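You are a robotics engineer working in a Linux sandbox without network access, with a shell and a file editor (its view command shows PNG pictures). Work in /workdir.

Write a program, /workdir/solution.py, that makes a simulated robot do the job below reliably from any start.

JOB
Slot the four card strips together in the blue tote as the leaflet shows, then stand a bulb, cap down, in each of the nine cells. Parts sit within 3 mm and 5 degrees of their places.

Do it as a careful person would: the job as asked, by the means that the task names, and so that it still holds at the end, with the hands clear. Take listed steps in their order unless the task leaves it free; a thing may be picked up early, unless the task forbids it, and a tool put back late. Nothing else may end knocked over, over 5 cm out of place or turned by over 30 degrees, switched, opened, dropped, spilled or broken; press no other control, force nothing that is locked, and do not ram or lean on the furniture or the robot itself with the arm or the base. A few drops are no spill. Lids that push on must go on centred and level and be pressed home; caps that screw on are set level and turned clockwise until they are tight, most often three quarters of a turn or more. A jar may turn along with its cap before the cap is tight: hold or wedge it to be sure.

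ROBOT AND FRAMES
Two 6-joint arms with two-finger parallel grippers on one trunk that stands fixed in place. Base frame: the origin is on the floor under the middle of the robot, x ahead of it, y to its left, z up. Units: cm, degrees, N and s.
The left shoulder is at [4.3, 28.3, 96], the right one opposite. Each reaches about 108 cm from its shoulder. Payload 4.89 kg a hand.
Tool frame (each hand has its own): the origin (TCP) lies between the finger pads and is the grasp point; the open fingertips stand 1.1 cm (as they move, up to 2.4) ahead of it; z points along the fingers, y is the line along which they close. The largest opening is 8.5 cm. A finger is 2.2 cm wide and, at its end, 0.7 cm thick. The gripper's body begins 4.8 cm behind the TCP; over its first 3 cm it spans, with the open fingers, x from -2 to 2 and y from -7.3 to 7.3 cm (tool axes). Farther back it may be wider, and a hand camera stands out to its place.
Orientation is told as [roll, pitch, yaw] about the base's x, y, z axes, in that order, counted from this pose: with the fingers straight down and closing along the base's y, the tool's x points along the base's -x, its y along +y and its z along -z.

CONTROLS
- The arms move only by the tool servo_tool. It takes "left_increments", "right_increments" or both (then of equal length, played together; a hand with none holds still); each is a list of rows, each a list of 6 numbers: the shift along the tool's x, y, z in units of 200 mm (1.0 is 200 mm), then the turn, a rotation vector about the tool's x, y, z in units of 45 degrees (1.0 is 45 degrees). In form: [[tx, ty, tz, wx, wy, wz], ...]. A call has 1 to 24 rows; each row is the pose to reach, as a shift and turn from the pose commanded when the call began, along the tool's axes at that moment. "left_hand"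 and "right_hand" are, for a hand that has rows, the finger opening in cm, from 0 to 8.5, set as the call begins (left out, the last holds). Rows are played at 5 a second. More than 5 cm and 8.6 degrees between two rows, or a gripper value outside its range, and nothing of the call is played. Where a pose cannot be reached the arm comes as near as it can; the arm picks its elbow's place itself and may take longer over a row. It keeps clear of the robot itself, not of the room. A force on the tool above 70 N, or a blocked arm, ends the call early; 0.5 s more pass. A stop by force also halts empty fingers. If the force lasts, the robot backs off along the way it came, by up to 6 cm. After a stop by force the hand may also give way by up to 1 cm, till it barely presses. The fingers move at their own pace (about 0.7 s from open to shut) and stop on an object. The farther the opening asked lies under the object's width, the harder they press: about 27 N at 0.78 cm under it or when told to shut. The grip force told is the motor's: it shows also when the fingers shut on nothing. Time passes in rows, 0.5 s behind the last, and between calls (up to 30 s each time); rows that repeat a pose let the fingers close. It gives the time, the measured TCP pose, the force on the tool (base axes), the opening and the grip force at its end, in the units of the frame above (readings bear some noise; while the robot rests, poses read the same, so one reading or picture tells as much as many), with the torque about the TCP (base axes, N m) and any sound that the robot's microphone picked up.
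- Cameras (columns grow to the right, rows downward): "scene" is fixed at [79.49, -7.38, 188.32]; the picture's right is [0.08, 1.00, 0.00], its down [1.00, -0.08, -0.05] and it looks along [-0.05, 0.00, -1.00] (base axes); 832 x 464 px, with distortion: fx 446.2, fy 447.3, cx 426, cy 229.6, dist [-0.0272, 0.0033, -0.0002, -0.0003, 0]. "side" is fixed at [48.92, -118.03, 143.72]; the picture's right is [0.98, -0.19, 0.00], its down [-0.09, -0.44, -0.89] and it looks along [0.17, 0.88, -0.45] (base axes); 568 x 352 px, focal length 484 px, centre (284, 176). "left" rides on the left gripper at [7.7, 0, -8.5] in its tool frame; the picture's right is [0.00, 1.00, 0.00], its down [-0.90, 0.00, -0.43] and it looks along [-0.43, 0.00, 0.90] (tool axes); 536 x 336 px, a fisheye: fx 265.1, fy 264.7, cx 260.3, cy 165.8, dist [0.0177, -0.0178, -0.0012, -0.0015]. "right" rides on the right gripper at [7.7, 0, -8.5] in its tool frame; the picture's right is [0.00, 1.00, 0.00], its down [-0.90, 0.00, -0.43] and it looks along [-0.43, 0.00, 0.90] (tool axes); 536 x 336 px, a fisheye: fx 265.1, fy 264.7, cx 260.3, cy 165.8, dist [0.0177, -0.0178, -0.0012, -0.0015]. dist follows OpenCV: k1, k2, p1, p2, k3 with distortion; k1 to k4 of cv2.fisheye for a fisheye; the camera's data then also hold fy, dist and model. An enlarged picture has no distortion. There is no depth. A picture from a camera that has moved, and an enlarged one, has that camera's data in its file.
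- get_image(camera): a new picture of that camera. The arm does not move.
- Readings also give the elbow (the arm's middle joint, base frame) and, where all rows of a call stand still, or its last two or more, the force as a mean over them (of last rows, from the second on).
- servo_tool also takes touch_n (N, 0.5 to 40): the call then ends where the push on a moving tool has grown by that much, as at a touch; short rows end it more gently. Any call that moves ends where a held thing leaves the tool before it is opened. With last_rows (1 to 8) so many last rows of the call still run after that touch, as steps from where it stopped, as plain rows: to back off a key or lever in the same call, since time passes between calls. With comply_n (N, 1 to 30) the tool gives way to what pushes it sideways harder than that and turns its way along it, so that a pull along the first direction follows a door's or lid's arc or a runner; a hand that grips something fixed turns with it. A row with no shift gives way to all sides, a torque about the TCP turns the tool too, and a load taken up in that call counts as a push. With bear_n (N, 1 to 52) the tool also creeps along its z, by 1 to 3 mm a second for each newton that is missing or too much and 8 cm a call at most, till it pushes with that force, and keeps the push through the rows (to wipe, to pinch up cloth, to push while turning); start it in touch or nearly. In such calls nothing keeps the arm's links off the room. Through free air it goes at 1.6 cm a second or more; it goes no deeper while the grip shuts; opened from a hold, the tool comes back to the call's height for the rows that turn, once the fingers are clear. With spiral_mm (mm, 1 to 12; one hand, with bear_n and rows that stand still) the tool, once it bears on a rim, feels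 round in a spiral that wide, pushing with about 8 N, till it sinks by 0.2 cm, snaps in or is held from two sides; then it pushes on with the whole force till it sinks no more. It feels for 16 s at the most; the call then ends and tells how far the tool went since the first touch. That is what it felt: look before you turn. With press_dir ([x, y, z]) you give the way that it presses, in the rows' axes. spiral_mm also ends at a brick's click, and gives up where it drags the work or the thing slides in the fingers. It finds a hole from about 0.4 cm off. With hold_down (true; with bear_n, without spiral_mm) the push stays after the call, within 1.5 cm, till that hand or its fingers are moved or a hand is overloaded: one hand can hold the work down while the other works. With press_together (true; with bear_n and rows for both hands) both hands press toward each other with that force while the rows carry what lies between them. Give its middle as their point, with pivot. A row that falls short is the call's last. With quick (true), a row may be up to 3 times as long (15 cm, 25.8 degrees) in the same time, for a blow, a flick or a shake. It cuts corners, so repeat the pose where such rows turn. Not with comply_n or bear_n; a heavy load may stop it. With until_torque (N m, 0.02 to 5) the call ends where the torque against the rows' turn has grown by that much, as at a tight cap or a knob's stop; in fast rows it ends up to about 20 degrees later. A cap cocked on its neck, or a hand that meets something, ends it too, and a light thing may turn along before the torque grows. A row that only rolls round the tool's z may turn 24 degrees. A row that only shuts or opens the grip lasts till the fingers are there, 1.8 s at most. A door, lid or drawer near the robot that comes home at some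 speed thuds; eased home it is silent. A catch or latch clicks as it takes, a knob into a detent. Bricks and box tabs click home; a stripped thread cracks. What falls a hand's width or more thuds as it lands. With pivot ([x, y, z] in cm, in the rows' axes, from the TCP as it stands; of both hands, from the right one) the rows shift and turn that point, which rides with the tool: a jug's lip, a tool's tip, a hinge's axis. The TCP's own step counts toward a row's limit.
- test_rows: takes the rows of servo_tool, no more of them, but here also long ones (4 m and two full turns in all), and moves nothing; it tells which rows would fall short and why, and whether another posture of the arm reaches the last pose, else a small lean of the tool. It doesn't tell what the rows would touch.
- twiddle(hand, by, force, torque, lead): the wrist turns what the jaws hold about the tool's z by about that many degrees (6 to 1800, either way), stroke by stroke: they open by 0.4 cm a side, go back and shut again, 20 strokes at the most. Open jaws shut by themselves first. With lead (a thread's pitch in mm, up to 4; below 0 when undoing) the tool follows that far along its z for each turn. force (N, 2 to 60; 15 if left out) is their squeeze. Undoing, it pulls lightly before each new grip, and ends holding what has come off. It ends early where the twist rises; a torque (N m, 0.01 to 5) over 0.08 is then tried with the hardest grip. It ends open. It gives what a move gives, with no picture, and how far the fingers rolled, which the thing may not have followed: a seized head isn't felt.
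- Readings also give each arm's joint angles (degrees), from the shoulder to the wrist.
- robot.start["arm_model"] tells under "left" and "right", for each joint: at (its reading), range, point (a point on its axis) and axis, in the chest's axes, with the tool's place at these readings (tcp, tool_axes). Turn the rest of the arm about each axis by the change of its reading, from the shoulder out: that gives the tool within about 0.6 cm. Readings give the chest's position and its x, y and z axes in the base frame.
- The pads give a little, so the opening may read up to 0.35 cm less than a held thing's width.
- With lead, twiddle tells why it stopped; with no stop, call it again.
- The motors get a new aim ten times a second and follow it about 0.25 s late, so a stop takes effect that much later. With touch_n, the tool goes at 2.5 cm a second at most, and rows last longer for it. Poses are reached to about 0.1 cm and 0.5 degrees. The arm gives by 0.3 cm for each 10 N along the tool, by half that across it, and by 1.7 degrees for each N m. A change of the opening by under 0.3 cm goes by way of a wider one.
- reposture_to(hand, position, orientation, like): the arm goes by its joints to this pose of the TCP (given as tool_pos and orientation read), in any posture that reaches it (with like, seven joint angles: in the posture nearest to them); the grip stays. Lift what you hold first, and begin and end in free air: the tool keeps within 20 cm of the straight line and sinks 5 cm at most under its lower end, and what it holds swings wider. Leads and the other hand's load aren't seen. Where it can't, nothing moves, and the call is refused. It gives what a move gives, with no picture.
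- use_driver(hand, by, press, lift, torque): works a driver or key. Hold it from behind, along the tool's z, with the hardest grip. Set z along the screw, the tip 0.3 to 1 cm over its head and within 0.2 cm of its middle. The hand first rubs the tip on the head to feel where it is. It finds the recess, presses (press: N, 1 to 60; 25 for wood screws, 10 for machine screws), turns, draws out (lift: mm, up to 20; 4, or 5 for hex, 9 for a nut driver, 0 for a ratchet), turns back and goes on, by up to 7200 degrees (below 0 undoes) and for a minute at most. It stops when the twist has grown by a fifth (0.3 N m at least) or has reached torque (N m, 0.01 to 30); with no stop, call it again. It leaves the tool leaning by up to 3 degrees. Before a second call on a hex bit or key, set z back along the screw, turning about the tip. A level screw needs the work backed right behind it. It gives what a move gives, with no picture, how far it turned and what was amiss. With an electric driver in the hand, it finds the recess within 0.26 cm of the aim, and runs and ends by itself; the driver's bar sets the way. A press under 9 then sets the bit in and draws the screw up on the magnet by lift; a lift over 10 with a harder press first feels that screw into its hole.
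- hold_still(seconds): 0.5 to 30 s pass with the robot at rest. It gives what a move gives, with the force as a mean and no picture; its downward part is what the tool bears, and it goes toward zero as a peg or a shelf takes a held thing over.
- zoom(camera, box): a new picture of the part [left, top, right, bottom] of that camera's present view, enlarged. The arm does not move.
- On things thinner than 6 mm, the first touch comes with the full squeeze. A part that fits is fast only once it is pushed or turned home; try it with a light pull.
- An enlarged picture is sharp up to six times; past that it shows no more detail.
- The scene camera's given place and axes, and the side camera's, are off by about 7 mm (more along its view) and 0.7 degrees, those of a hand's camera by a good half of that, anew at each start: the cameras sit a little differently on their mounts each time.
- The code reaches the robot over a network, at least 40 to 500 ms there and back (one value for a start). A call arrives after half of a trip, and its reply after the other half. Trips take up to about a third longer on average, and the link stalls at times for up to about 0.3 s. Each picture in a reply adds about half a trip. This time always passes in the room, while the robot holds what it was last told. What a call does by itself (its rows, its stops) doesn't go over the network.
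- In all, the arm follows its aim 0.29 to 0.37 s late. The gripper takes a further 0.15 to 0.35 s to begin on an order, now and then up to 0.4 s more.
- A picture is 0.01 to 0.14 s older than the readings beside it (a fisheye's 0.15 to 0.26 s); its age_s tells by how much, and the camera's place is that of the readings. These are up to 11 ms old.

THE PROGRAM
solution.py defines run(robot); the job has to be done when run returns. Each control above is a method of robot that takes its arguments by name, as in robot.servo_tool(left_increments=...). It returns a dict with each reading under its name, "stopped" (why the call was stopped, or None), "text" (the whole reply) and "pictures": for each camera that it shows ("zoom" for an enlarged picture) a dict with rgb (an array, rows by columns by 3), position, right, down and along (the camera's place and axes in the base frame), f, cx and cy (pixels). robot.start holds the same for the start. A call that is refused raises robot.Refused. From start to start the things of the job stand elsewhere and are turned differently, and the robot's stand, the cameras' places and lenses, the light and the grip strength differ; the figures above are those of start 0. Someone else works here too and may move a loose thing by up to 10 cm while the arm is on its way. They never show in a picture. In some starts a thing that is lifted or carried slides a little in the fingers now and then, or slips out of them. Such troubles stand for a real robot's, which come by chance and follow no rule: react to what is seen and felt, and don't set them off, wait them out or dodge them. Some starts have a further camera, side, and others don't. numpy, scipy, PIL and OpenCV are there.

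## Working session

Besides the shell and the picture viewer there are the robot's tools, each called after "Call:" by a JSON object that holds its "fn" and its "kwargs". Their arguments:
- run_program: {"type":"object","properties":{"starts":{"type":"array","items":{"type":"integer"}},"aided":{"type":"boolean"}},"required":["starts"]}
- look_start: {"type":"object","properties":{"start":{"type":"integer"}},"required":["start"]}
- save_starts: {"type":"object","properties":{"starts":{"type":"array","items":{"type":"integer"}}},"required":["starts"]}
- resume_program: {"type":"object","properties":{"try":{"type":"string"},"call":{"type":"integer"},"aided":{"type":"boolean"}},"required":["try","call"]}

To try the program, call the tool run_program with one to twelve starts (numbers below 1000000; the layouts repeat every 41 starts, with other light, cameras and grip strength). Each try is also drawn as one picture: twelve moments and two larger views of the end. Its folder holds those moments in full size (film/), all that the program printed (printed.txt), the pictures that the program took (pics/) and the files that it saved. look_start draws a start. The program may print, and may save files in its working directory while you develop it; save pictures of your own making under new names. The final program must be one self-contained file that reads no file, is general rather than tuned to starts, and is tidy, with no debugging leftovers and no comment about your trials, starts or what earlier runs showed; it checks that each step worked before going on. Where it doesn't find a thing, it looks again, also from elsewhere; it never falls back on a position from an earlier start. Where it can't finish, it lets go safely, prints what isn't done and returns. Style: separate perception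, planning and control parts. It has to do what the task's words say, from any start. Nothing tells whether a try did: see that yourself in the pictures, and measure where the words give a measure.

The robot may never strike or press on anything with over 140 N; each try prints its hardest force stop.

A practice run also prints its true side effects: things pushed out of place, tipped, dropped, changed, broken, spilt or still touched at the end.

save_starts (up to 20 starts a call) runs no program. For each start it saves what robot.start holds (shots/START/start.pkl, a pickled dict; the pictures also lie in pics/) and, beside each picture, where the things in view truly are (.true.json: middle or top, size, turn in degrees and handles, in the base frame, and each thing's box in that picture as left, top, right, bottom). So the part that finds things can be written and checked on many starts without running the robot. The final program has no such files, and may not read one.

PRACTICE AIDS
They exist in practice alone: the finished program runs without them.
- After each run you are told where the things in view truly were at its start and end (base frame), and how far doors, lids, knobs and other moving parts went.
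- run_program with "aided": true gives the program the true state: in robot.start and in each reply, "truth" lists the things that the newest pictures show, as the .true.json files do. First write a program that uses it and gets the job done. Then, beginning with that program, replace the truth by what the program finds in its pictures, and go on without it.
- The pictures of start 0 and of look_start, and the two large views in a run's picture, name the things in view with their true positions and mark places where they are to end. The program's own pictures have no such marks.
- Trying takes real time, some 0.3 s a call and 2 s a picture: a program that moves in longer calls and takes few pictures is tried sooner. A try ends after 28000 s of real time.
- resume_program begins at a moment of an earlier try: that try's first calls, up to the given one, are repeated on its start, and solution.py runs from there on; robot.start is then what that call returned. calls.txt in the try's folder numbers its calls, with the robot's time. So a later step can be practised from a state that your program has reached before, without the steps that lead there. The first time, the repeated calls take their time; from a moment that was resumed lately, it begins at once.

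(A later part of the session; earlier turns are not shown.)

Call:
{"fn": "run_program", "kwargs": {"starts": [150,151,152,153,154,155,156,157,158,159,160,161]}}

```text
start 150: the program ran to its end; ended at 812 s after 341 calls; force stops 0; side effects: none; picture: runs/027_start150/film.png
truly, at the start (base frame, cm): divider tote middle [81.3, 3.5, 76.8], turned 1.0 degrees; white partition strip middle [75.3, 34.5, 78.1], turned 16.0 degrees; brown partition strip middle [76.7, 29.7, 78.1], turned 16.0 degrees; white partition strip middle [78.0, 24.9, 78.1], turned 16.0 degrees; brown partition strip middle [79.3, 20.0, 78.1], turned 16.0 degrees; pearl bulb middle [86.2, -25.9, 79.0], turned -120.0 degrees; pearl bulb middle [99.2, -23.4, 78.4], turned 171.0 degrees; pearl bulb middle [84.4, -39.1, 79.0], turned 6.0 degrees; pearl bulb middle [65.2, -24.8, 76.0], turned -94.0 degrees; pearl bulb middle [82.3, -47.5, 78.4], turned 69.0 degrees; pearl bulb middle [103.1, -47.7, 78.4], turned -3.0 degrees; pearl bulb middle [65.8, -32.9, 76.0], turned 87.0 degrees; pearl bulb middle [64.5, -40.7, 78.4], turned 80.0 degrees; pearl bulb middle [102.0, -36.0, 78.4], turned -158.0 degrees; bulb carrier middle [81.0, -30.5, 75.4], turned -89.0 degrees
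truly, at the end (base frame, cm): divider tote middle [81.2, 3.6, 76.8], turned 0.0 degrees; white partition strip middle [81.2, -0.1, 77.7], turned 0.0 degrees; brown partition strip middle [85.2, 3.6, 77.7], turned -90.0 degrees; white partition strip middle [81.2, 7.3, 77.7], turned 0.0 degrees; brown partition strip middle [77.2, 3.6, 77.7], turned 90.0 degrees; pearl bulb middle [73.2, -3.9, 78.8], turned -145.0 degrees; pearl bulb middle [89.2, -3.8, 78.8], turned -122.0 degrees; pearl bulb middle [73.2, 11.0, 78.8], turned 119.0 degrees; pearl bulb middle [89.1, 11.1, 78.8], turned 129.0 degrees; pearl bulb middle [81.2, -3.8, 78.8], turned 121.0 degrees; pearl bulb middle [89.2, 3.6, 78.8], turned 100.0 degrees; pearl bulb middle [81.1, 3.6, 78.8], turned -39.0 degrees; pearl bulb middle [73.2, 3.5, 78.8], turned 132.0 degrees; pearl bulb middle [81.2, 11.0, 78.8], turned -71.0 degrees
Setback: something was heard to fall.
Done: four strips and nine bulbs are in the tote.

start 151: the program ran to its end; ended at 815 s after 351 calls; force stops 0; side effects: none; picture: runs/027_start151/film.png
truly, at the start (base frame, cm): divider tote middle [65.6, 8.9, 76.8], turned -81.0 degrees; white partition strip middle [70.2, 48.9, 78.1], turned -10.0 degrees; brown partition strip middle [69.3, 44.0, 78.1], turned -10.0 degrees; white partition strip middle [68.4, 39.1, 78.1], turned -10.0 degrees; brown partition strip middle [67.5, 34.2, 78.1], turned -10.0 degrees; pearl bulb middle [81.5, -24.3, 79.0], turned -6.0 degrees; pearl bulb middle [91.4, -23.7, 78.4], turned -30.0 degrees; pearl bulb middle [55.2, -31.4, 78.4], turned 145.0 degrees; pearl bulb middle [56.4, -19.3, 78.4], turned -77.0 degrees; pearl bulb middle [85.2, -2.7, 78.4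], turned -31.0 degrees; pearl bulb middle [69.6, -22.7, 79.0], turned -43.0 degrees; pearl bulb middle [81.6, -41.1, 78.4], turned -143.0 degrees; pearl bulb middle [86.4, -10.8, 78.4], turned 88.0 degrees; pearl bulb middle [72.6, -38.0, 78.4], turned 47.0 degrees; bulb carrier middle [72.5, -20.5, 75.4], turned -90.0 degrees; strip holder middle [68.8, 41.6, 75.3], turned -100.0 degrees
truly, at the end (base frame, cm): divider tote middle [65.7, 8.8, 76.8], turned -81.0 degrees; white partition strip middle [69.3, 9.4, 77.7], turned -81.0 degrees; brown partition strip middle [66.3, 4.8, 77.7], turned 9.0 degrees; white partition strip middle [62.0, 8.2, 77.7], turned -81.0 degrees; brown partition strip middle [65.0, 12.7, 77.7], turned 9.0 degrees; pearl bulb middle [74.3, 2.1, 78.8], turned -65.0 degrees; pearl bulb middle [73.0, 10.0, 78.8], turned -4.0 degrees; pearl bulb middle [59.7, -0.2, 78.8], turned -69.0 degrees; pearl bulb middle [58.4, 7.5, 78.8], turned -111.0 degrees; pearl bulb middle [71.7, 17.9, 78.8], turned 76.0 degrees; pearl bulb middle [66.9, 1.0, 78.8], turned -72.0 degrees; pearl bulb middle [65.6, 8.8, 78.8], turned -48.0 degrees; pearl bulb middle [64.5, 16.6, 78.8], turned -121.0 degrees; pearl bulb middle [57.1, 15.4, 78.8], turned 99.0 degrees
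Setback: the thing to be taken is no longer in its place.
Done: four strips and nine bulbs are in the tote.

start 152: the program ran to its end; ended at 726 s after 320 calls; force stops 0; side effects: none; picture: runs/027_start152/film.png
truly, at the start (base frame, cm): divider tote middle [87.5, 12.7, 76.8], turned 84.0 degrees; white partition strip middle [81.6, 46.7, 78.1], turned 1.0 degrees; brown partition strip middle [81.6, 41.7, 78.1], turned 1.0 degrees; white partition strip middle [81.7, 36.7, 78.1], turned 1.0 degrees; brown partition strip middle [81.8, 31.7, 78.1], turned 1.0 degrees; pearl bulb middle [88.1, -17.7, 79.0], turned 93.0 degrees; pearl bulb middle [83.6, -38.7, 78.4], turned 109.0 degrees; pearl bulb middle [90.0, -7.9, 78.4], turned 126.0 degrees; pearl bulb middle [66.4, -16.6, 78.4], turned 19.0 degrees; pearl bulb middle [65.7, -4.5, 78.4], turned 144.0 degrees; pearl bulb middle [100.1, -36.8, 78.4], turned -56.0 degrees; pearl bulb middle [106.3, -16.9, 78.4], turned -20.0 degrees; pearl bulb middle [66.8, 9.1, 78.4], turned 82.0 degrees; pearl bulb middle [67.1, -36.2, 78.4], turned 138.0 degrees; strip holder middle [81.7, 39.2, 75.3], turned -89.0 degrees; bulb carrier middle [82.5, -20.5, 75.4], turned -90.0 degrees
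truly, at the end (base frame, cm): divider tote middle [87.3, 12.7, 76.8], turned 83.0 degrees; white partition strip middle [91.0, 12.3, 77.7], turned -96.0 degrees; brown partition strip middle [87.0, 8.8, 77.7], turned -7.0 degrees; white partition strip middle [83.7, 13.1, 77.7], turned -96.0 degrees; brown partition strip middle [87.8, 16.7, 77.7], turned -6.0 degrees; pearl bulb middle [94.7, 11.8, 78.8], turned -165.0 degrees; pearl bulb middle [87.4, 12.8, 78.8], turned -125.0 degrees; pearl bulb middle [95.6, 19.7, 78.8], turned 142.0 degrees; pearl bulb middle [80.0, 13.5, 78.8], turned -30.0 degrees; pearl bulb middle [86.4, 4.8, 78.8], turned 170.0 degrees; pearl bulb middle [80.9, 21.5, 78.8], turned 41.0 degrees; pearl bulb middle [93.8, 3.8, 78.8], turned -4.0 degrees; pearl bulb middle [88.2, 20.6, 78.8], turned -142.0 degrees; pearl bulb middle [79.1, 5.6, 78.8], turned 170.0 degrees
Done: four strips and nine bulbs are in the tote.

start 153: the program ran to its end; ended at 774 s after 345 calls; force stops 0; side effects: none; picture: runs/027_start153/film.png
truly, at the start (base frame, cm): divider tote middle [74.0, 15.2, 76.8], turned -178.0 degrees; white partition strip middle [69.0, 51.5, 78.1], turned -7.0 degrees; brown partition strip middle [68.4, 46.6, 78.1], turned -7.0 degrees; white partition strip middle [67.8, 41.6, 78.1], turned -7.0 degrees; brown partition strip middle [67.2, 36.7, 78.1], turned -7.0 degrees; pearl bulb middle [65.4, -30.8, 78.4], turned -171.0 degrees; pearl bulb middle [56.4, 4.3, 78.4], turned 105.0 degrees; pearl bulb middle [55.1, -5.4, 78.4], turned -141.0 degrees; pearl bulb middle [55.7, 17.7, 78.4], turned -39.0 degrees; pearl bulb middle [89.5, -13.2, 78.4], turned -87.0 degrees; pearl bulb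 middle [87.0, -1.6, 78.4], turned 165.0 degrees; pearl bulb middle [78.5, -2.7, 78.4], turned -61.0 degrees; pearl bulb middle [76.2, -35.4, 78.4], turned 74.0 degrees; pearl bulb middle [56.8, -25.9, 78.4], turned -137.0 degrees; strip holder middle [68.1, 44.1, 75.3], turned -97.0 degrees; bulb carrier middle [72.5, -15.5, 75.4], turned -90.0 degrees
truly, at the end (base frame, cm): divider tote middle [74.2, 15.1, 76.8], turned -177.0 degrees; white partition strip middle [74.4, 11.4, 77.7], turned 3.0 degrees; brown partition strip middle [78.2, 15.3, 77.7], turned -87.0 degrees; white partition strip middle [74.0, 18.8, 77.7], turned 3.0 degrees; brown partition strip middle [70.2, 14.9, 77.7], turned -87.0 degrees; pearl bulb middle [66.2, 14.7, 78.8], turned -146.0 degrees; pearl bulb middle [65.9, 22.1, 78.8], turned 55.0 degrees; pearl bulb middle [74.6, 7.8, 78.8], turned -6.0 degrees; pearl bulb middle [82.6, 8.1, 78.8], turned -74.0 degrees; pearl bulb middle [82.2, 15.6, 78.8], turned 18.0 degrees; pearl bulb middle [81.9, 22.9, 78.8], turned 166.0 degrees; pearl bulb middle [73.9, 22.4, 78.8], turned 35.0 degrees; pearl bulb middle [74.1, 15.1, 78.8], turned 59.0 degrees; pearl bulb middle [66.6, 7.3, 78.8], turned -83.0 degrees
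Done: four strips and nine bulbs are in the tote.

start 154: the program ran to its end; ended at 730 s after 325 calls; force stops 0; side effects: none; picture: runs/027_start154/film.png
truly, at the start (base frame, cm): divider tote middle [83.6, -0.6, 76.8], turned -87.0 degrees; white partition strip middle [97.6, 36.6, 78.1], turned -35.0 degrees; brown partition strip middle [94.8, 32.5, 78.1], turned -35.0 degrees; white partition strip middle [91.9, 28.5, 78.1], turned -35.0 degrees; brown partition strip middle [89.0, 24.4, 78.1], turned -35.0 degrees; pearl bulb middle [105.6, -37.3, 78.4], turned 110.0 degrees; pearl bulb middle [88.0, -32.8, 79.0], turned -16.0 degrees; pearl bulb middle [66.5, -40.7, 78.4], turned 108.0 degrees; pearl bulb middle [86.0, -22.1, 79.0], turned -3.0 degrees; pearl bulb middle [65.5, -29.8, 78.4], turned 165.0 degrees; pearl bulb middle [97.5, -24.8, 78.4], turned -4.0 degrees; pearl bulb middle [65.6, -10.3, 78.4], turned -115.0 degrees; pearl bulb middle [82.3, -47.2, 76.0], turned 169.0 degrees; pearl bulb middle [74.1, -25.9, 79.0], turned 2.0 degrees; bulb carrier middle [82.5, -30.5, 75.4], turned -90.0 degrees
truly, at the end (base frame, cm): divider tote middle [83.6, -0.4, 76.8], turned -87.0 degrees; white partition strip middle [87.3, -0.2, 77.7], turned -87.0 degrees; brown partition strip middle [83.8, -4.4, 77.7], turned 3.0 degrees; white partition strip middle [79.9, -0.6, 77.7], turned -87.0 degrees; brown partition strip middle [83.4, 3.6, 77.7], turned 3.0 degrees; pearl bulb middle [91.0, 0.0, 78.8], turned 161.0 degrees; pearl bulb middle [83.1, 7.5, 78.8], turned 130.0 degrees; pearl bulb middle [76.6, -8.8, 78.8], turned 124.0 degrees; pearl bulb middle [83.5, -0.4, 78.8], turned 19.0 degrees; pearl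 bulb middle [76.2, -0.8, 78.8], turned -55.0 degrees; pearl bulb middle [91.4, -7.9, 78.8], turned 63.0 degrees; pearl bulb middle [84.1, -8.4, 78.8], turned -150.0 degrees; pearl bulb middle [90.5, 8.0, 78.8], turned 80.0 degrees; pearl bulb middle [75.8, 7.2, 78.8], turned 128.0 degrees
Setback: the thing to be taken is no longer in its place.
Done: four strips and nine bulbs are in the tote.

start 155: the program ran to its end; ended at 920 s after 404 calls; force stops 0; side effects: none; picture: runs/027_start155/film.png
truly, at the start (base frame, cm): divider tote middle [66.3, -5.5, 76.8], turned -119.0 degrees; white partition strip middle [76.6, 30.5, 78.1], turned 8.0 degrees; brown partition strip middle [77.3, 25.6, 78.1], turned 8.0 degrees; white partition strip middle [78.0, 20.7, 78.1], turned 8.0 degrees; brown partition strip middle [78.8, 15.7, 78.1], turned 8.0 degrees; pearl bulb middle [88.9, -30.8, 76.0], turned -56.0 degrees; pearl bulb middle [80.5, -38.8, 79.0], turned 164.0 degrees; pearl bulb middle [91.9, -45.6, 78.4], turned 129.0 degrees; pearl bulb middle [87.6, -13.9, 78.4], turned 143.0 degrees; pearl bulb middle [83.9, -54.6, 78.4], turned 31.0 degrees; pearl bulb middle [74.4, -57.2, 78.4], turned 163.0 degrees; pearl bulb middle [63.5, -54.1, 78.4], turned 160.0 degrees; pearl bulb middle [56.7, -33.2, 76.0], turned 82.0 degrees; pearl bulb middle [69.0, -38.2, 79.0], turned 86.0 degrees; bulb carrier middle [72.5, -35.5, 75.4], turned -90.0 degrees; strip holder middle [77.7, 23.1, 75.3], turned -82.0 degrees
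truly, at the end (base frame, cm): divider tote middle [66.4, -5.3, 76.8], turned -119.0 degrees; white partition strip middle [69.7, -7.2, 77.7], turned 61.0 degrees; brown partition strip middle [64.5, -8.9, 77.7], turned -29.0 degrees; white partition strip middle [63.2, -3.6, 77.7], turned 61.0 degrees; brown partition strip middle [68.5, -1.9, 77.7], turned -29.0 degrees; pearl bulb middle [56.1, -8.6, 78.8], turned 4.0 degrees; pearl bulb middle [66.5, -5.3, 78.8], turned 148.0 degrees; pearl bulb middle [63.8, 5.2, 78.8], turned 61.0 degrees; pearl bulb middle [70.3, 1.7, 78.8], turned -98.0 degrees; pearl bulb middle [72.8, -8.9, 78.8], turned 139.0 degrees; pearl bulb middle [68.9, -15.9, 78.8], turned 177.0 degrees; pearl bulb middle [62.5, -12.2, 78.8], turned -16.0 degrees; pearl bulb middle [76.8, -1.9, 78.8], turned -28.0 degrees; pearl bulb middle [60.0, -1.8, 78.8], turned 100.0 degrees
Setback: the right arm stopped: it fell short.
Setback: the right arm stopped: it fell short.
Setback: the right arm stopped: it fell short.
Done: four strips and nine bulbs are in the tote.

start 156: the program ran to its end; ended at 727 s after 311 calls; force stops 0; side effects: none; picture: runs/027_start156/film.png
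truly, at the start (base frame, cm): divider tote middle [84.8, 2.5, 76.8], turned -82.0 degrees; white partition strip middle [81.8, 43.4, 78.1], turned 31.0 degrees; brown partition strip middle [84.4, 39.1, 78.1], turned 31.0 degrees; white partition strip middle [87.0, 34.8, 78.1], turned 31.0 degrees; brown partition strip middle [89.5, 30.5, 78.1], turned 31.0 degrees; pearl bulb middle [92.0, -16.7, 79.0], turned -92.0 degrees; pearl bulb middle [66.3, -19.4, 78.4], turned -168.0 degrees; pearl bulb middle [81.7, -28.6, 79.0], turned -169.0 degrees; pearl bulb middle [83.1, -20.1, 79.0], turned 180.0 degrees; pearl bulb middle [87.2, -42.1, 78.4], turned -45.0 degrees; pearl bulb middle [68.0, -34.2, 78.4], turned 110.0 degrees; pearl bulb middle [110.9, -17.1, 78.4], turned 21.0 degrees; pearl bulb middle [66.2, -11.2, 78.4], turned 145.0 degrees; pearl bulb middle [77.7, -48.8, 78.4], turned -38.0 degrees; bulb carrier middle [83.8, -24.4, 75.4], turned -92.0 degrees
truly, at the end (base frame, cm): divider tote middle [84.9, 2.9, 76.8], turned -81.0 degrees; white partition strip middle [88.6, 3.5, 77.7], turned -82.0 degrees; brown partition strip middle [85.6, -1.1, 77.7], turned 9.0 degrees; white partition strip middle [81.3, 2.4, 77.7], turned 98.0 degrees; brown partition strip middle [84.4, 6.8, 77.7], turned 8.0 degrees; pearl bulb middle [91.0, 11.9, 78.8], turned -145.0 degrees; pearl bulb middle [76.5, 9.6, 78.8], turned -17.0 degrees; pearl bulb middle [83.8, 10.8, 78.8], turned -13.0 degrees; pearl bulb middle [93.4, -3.9, 78.8], turned -24.0 degrees; pearl bulb middle [92.3, 3.9, 78.8], turned 91.0 degrees; pearl bulb middle [77.7, 1.8, 78.8], turned -48.0 degrees; pearl bulb middle [78.9, -6.2, 78.8], turned 62.0 degrees; pearl bulb middle [86.2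, -5.0, 78.8], turned -155.0 degrees; pearl bulb middle [85.0, 2.8, 78.8], turned 23.0 degrees
Done: four strips and nine bulbs are in the tote.

start 157: the program ran to its end; ended at 949 s after 383 calls; force stops 0; side effects: none; picture: runs/027_start157/film.png
truly, at the start (base frame, cm): divider tote middle [80.9, -2.8, 76.8], turned -173.0 degrees; white partition strip middle [85.0, 33.9, 78.1], turned 8.0 degrees; brown partition strip middle [85.8, 28.9, 78.1], turned 8.0 degrees; white partition strip middle [86.5, 24.0, 78.1], turned 8.0 degrees; brown partition strip middle [87.2, 19.0, 78.1], turned 8.0 degrees; pearl bulb middle [93.1, -20.8, 78.4], turned -30.0 degrees; pearl bulb middle [66.7, -49.8, 78.4], turned 134.0 degrees; pearl bulb middle [84.9, -20.2, 76.0], turned -175.0 degrees; pearl bulb middle [101.7, -45.7, 78.4], turned 98.0 degrees; pearl bulb middle [95.4, -56.5, 78.4], turned -178.0 degrees; pearl bulb middle [98.9, -33.3, 76.0], turned 84.0 degrees; pearl bulb middle [76.5, -20.5, 78.4], turned -86.0 degrees; pearl bulb middle [85.5, -50.7, 78.4], turned -68.0 degrees; pearl bulb middle [94.7, -50.0, 78.4], turned -2.0 degrees; strip holder middle [86.1, 26.5, 75.3], turned -82.0 degrees; bulb carrier middle [82.5, -35.5, 75.4], turned -90.0 degrees
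truly, at the end (base frame, cm): divider tote middle [80.9, -2.7, 76.8], turned -174.0 degrees; white partition strip middle [81.3, -6.3, 77.7], turned 6.0 degrees; brown partition strip middle [84.9, -2.2, 77.7], turned -84.0 degrees; white partition strip middle [80.5, 1.0, 77.7], turned 7.0 degrees; brown partition strip middle [77.0, -3.1, 77.7], turned -84.0 degrees; pearl bulb middle [89.6, -9.1, 78.8], turned 8.0 degrees; pearl bulb middle [72.1, 3.9, 78.8], turned 68.0 degrees; pearl bulb middle [73.7, -10.9, 78.8], turned 167.0 degrees; pearl bulb middle [87.9, 5.5, 78.8], turned 167.0 degrees; pearl bulb middle [88.9, -1.9, 78.8], turned -45.0 degrees; pearl bulb middle [73.0, -3.5, 78.8], turned 25.0 degrees; pearl bulb middle [81.8, -10.0, 78.8], turned 44.0 degrees; pearl bulb middle [80.9, -2.6, 78.8], turned -9.0 degrees; pearl bulb middle [80.0, 4.7, 78.8], turned -129.0 degrees
Setback: there is no way to put the held thing.
Setback: there is no way to put the held thing.
Setback: there is no way to put the held thing.
Done: four strips and nine bulbs are in the tote.

start 158: the program ran to its end; ended at 796 s after 338 calls; force stops 0; side effects: none; picture: runs/027_start158/film.png
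truly, at the start (base frame, cm): divider tote middle [78.7, 6.6, 76.8], turned -104.0 degrees; white partition strip middle [77.0, 43.6, 78.1], turned -27.0 degrees; brown partition strip middle [74.7, 39.2, 78.1], turned -27.0 degrees; white partition strip middle [72.4, 34.7, 78.1], turned -27.0 degrees; brown partition strip middle [70.1, 30.3, 78.1], turned -27.0 degrees; pearl bulb middle [95.5, -27.3, 78.4], turned 39.0 degrees; pearl bulb middle [92.5, -17.7, 78.4], turned -36.0 degrees; pearl bulb middle [85.5, -33.5, 79.0], turned -16.0 degrees; pearl bulb middle [76.9, -11.2, 76.2], turned -138.0 degrees; pearl bulb middle [77.5, -25.5, 79.0], turned 58.0 degrees; pearl bulb middle [104.7, -32.7, 78.4], turned -133.0 degrees; pearl bulb middle [63.0, -13.4, 78.4], turned 147.0 degrees; pearl bulb middle [60.5, -22.7, 78.4], turned 95.0 degrees; pearl bulb middle [78.4, -45.2, 78.4], turned -172.0 degrees; bulb carrier middle [77.5, -25.5, 75.4], turned -90.0 degrees; strip holder middle [73.6, 37.0, 75.3], turned -117.0 degrees
truly, at the end (base frame, cm): divider tote middle [79.0, 7.0, 76.8], turned -103.0 degrees; white partition strip middle [82.5, 6.3, 77.7], turned -103.0 degrees; brown partition strip middle [78.0, 3.2, 77.7], turned -13.0 degrees; white partition strip middle [75.3, 8.0, 77.7], turned -103.0 degrees; brown partition strip middle [79.8, 11.0, 77.7], turned -13.0 degrees; pearl bulb middle [80.7, 14.9, 78.8], turned 134.0 degrees; pearl bulb middle [86.2, 5.3, 78.8], turned 53.0 degrees; pearl bulb middle [73.6, 16.6, 78.8], turned 44.0 degrees; pearl bulb middle [70.0, 1.0, 78.8], turned 102.0 degrees; pearl bulb middle [79.0, 7.0, 78.8], turned 32.0 degrees; pearl bulb middle [88.1, 13.1, 78.8], turned -104.0 degrees; pearl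 bulb middle [71.8, 8.8, 78.8], turned -89.0 degrees; pearl bulb middle [77.1, -0.7, 78.8], turned -176.0 degrees; pearl bulb middle [84.4, -2.5, 78.8], turned 131.0 degrees
Done: four strips and nine bulbs are in the tote.

start 159: the program ran to its end; ended at 1036 s after 400 calls; force stops 0; side effects: none; picture: runs/027_start159/film.png
truly, at the start (base frame, cm): divider tote middle [74.4, 5.1, 76.8], turned -85.0 degrees; white partition strip middle [76.2, 40.0, 78.1], turned -32.0 degrees; brown partition strip middle [73.5, 35.8, 78.1], turned -32.0 degrees; white partition strip middle [70.9, 31.6, 78.1], turned -32.0 degrees; brown partition strip middle [68.2, 27.3, 78.1], turned -32.0 degrees; pearl bulb middle [57.2, 11.9, 78.4], turned -12.0 degrees; pearl bulb middle [88.9, -26.3, 76.0], turned -90.0 degrees; pearl bulb middle [56.6, -11.9, 78.4], turned 17.0 degrees; pearl bulb middle [82.0, -44.4, 78.4], turned 3.0 degrees; pearl bulb middle [89.0, -17.6, 76.0], turned 50.0 degrees; pearl bulb middle [76.2, -25.0, 79.0], turned -165.0 degrees; pearl bulb middle [70.6, -12.7, 78.4], turned 170.0 degrees; pearl bulb middle [55.4, -3.5, 78.4], turned 1.0 degrees; pearl bulb middle [56.2, -33.4, 76.0], turned 100.0 degrees; strip holder middle [72.2, 33.7, 75.3], turned -122.0 degrees; bulb carrier middle [72.5, -25.5, 75.4], turned -90.0 degrees
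truly, at the end (base frame, cm): divider tote middle [74.4, 5.0, 76.8], turned -85.0 degrees; white partition strip middle [78.2, 5.4, 77.7], turned -85.0 degrees; brown partition strip middle [74.8, 1.1, 77.7], turned 5.0 degrees; white partition strip middle [70.7, 4.7, 77.7], turned -85.0 degrees; brown partition strip middle [74.1, 9.0, 77.7], turned 5.0 degrees; pearl bulb middle [73.7, 13.1, 78.8], turned 31.0 degrees; pearl bulb middle [67.8, -3.6, 78.8], turned 145.0 degrees; pearl bulb middle [75.2, -3.0, 78.8], turned -120.0 degrees; pearl bulb middle [81.8, 5.7, 78.8], turned -35.0 degrees; pearl bulb middle [67.1, 4.3, 78.8], turned 59.0 degrees; pearl bulb middle [82.4, -2.4, 78.8], turned 157.0 degrees; pearl bulb middle [74.4, 5.0, 78.8], turned -138.0 degrees; pearl bulb middle [66.5, 12.4, 78.8], turned -37.0 degrees; pearl bulb middle [81.2, 13.7, 78.8], turned -76.0 degrees
Done: four strips and nine bulbs are in the tote.

start 160: the program ran to its end; ended at 866 s after 390 calls; force stops 0; side effects: none; picture: runs/027_start160/film.png
truly, at the start (base frame, cm): divider tote middle [72.9, 17.7, 76.8], turned -89.0 degrees; white partition strip middle [75.7, 52.7, 78.1], turned -8.0 degrees; brown partition strip middle [75.0, 47.8, 78.1], turned -8.0 degrees; white partition strip middle [74.3, 42.8, 78.1], turned -8.0 degrees; brown partition strip middle [73.6, 37.9, 78.1], turned -8.0 degrees; pearl bulb middle [56.0, -24.0, 78.4], turned 164.0 degrees; pearl bulb middle [56.5, 5.9, 78.4], turned -11.0 degrees; pearl bulb middle [73.6, -31.7, 78.4], turned 119.0 degrees; pearl bulb middle [70.4, -4.3, 79.0], turned 86.0 degrees; pearl bulb middle [79.1, -7.3, 79.0], turned 94.0 degrees; pearl bulb middle [57.0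, -32.9, 78.4], turned -110.0 degrees; pearl bulb middle [58.6, -3.3, 78.4], turned -19.0 degrees; pearl bulb middle [58.1, -12.7, 78.4], turned 85.0 degrees; pearl bulb middle [84.6, -35.0, 78.4], turned 83.0 degrees; bulb carrier middle [73.9, -12.9, 75.4], turned -92.0 degrees; strip holder middle [74.7, 45.3, 75.3], turned -98.0 degrees
truly, at the end (base frame, cm): divider tote middle [73.1, 17.6, 76.8], turned -89.0 degrees; white partition strip middle [76.7, 17.6, 77.7], turned -89.0 degrees; brown partition strip middle [73.2, 13.6, 77.7], turned 1.0 degrees; white partition strip middle [69.3, 17.5, 77.7], turned -89.0 degrees; brown partition strip middle [72.9, 21.6, 77.7], turned 1.0 degrees; pearl bulb middle [65.7, 17.5, 78.8], turned 122.0 degrees; pearl bulb middle [80.7, 9.6, 78.8], turned 12.0 degrees; pearl bulb middle [65.5, 25.3, 78.8], turned 117.0 degrees; pearl bulb middle [72.9, 25.5, 78.8], turned 50.0 degrees; pearl bulb middle [80.3, 25.6, 78.8], turned 63.0 degrees; pearl bulb middle [65.8, 9.5, 78.8], turned -71.0 degrees; pearl bulb middle [73.2, 17.5, 78.8], turned 21.0 degrees; pearl bulb middle [73.3, 9.6, 78.8], turned 48.0 degrees; pearl bulb middle [80.4, 17.7, 78.8], turned -152.0 degrees
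Done: four strips and nine bulbs are in the tote.

start 161: the program ran to its end; ended at 796 s after 328 calls; force stops 0; side effects: none; picture: runs/027_start161/film.png
truly, at the start (base frame, cm): divider tote middle [81.4, 9.9, 76.8], turned -100.0 degrees; white partition strip middle [79.5, 44.4, 78.1], turned 21.0 degrees; brown partition strip middle [81.3, 39.7, 78.1], turned 21.0 degrees; white partition strip middle [83.1, 35.1, 78.1], turned 21.0 degrees; brown partition strip middle [84.8, 30.4, 78.1], turned 21.0 degrees; pearl bulb middle [93.8, -13.4, 78.4], turned -112.0 degrees; pearl bulb middle [74.3, -27.7, 79.0], turned 0.0 degrees; pearl bulb middle [60.9, -22.2, 78.4], turned -143.0 degrees; pearl bulb middle [60.3, 10.5, 78.4], turned 64.0 degrees; pearl bulb middle [61.4, -3.5, 78.4], turned 119.0 degrees; pearl bulb middle [67.7, -39.4, 78.4], turned -122.0 degrees; pearl bulb middle [78.8, -6.8, 76.0], turned -43.0 degrees; pearl bulb middle [96.3, -22.4, 78.4], turned -113.0 degrees; pearl bulb middle [97.7, -32.6, 78.4], turned -166.0 degrees; bulb carrier middle [77.5, -20.5, 75.4], turned -90.0 degrees; strip holder middle [82.2, 37.4, 75.3], turned -69.0 degrees
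truly, at the end (base frame, cm): divider tote middle [81.4, 10.0, 76.8], turned -100.0 degrees; white partition strip middle [85.1, 9.4, 77.7], turned 80.0 degrees; brown partition strip middle [80.8, 6.1, 77.7], turned -10.0 degrees; white partition strip middle [77.8, 10.6, 77.7], turned 80.0 degrees; brown partition strip middle [82.2, 14.0, 77.7], turned -10.0 degrees; pearl bulb middle [82.8, 17.9, 78.8], turned -44.0 degrees; pearl bulb middle [87.5, 0.9, 78.8], turned 123.0 degrees; pearl bulb middle [80.1, 2.2, 78.8], turned -51.0 degrees; pearl bulb middle [75.5, 19.1, 78.8], turned 47.0 degrees; pearl bulb middle [81.4, 10.0, 78.8], turned 128.0 degrees; pearl bulb middle [74.2, 11.3, 78.8], turned 166.0 degrees; pearl bulb middle [72.8, 3.4, 78.8], turned -122.0 degrees; pearl bulb middle [90.1, 16.7, 78.8], turned -90.0 degrees; pearl bulb middle [88.7, 8.9, 78.8], turned -67.0 degrees
Done: four strips and nine bulbs are in the tote.
```

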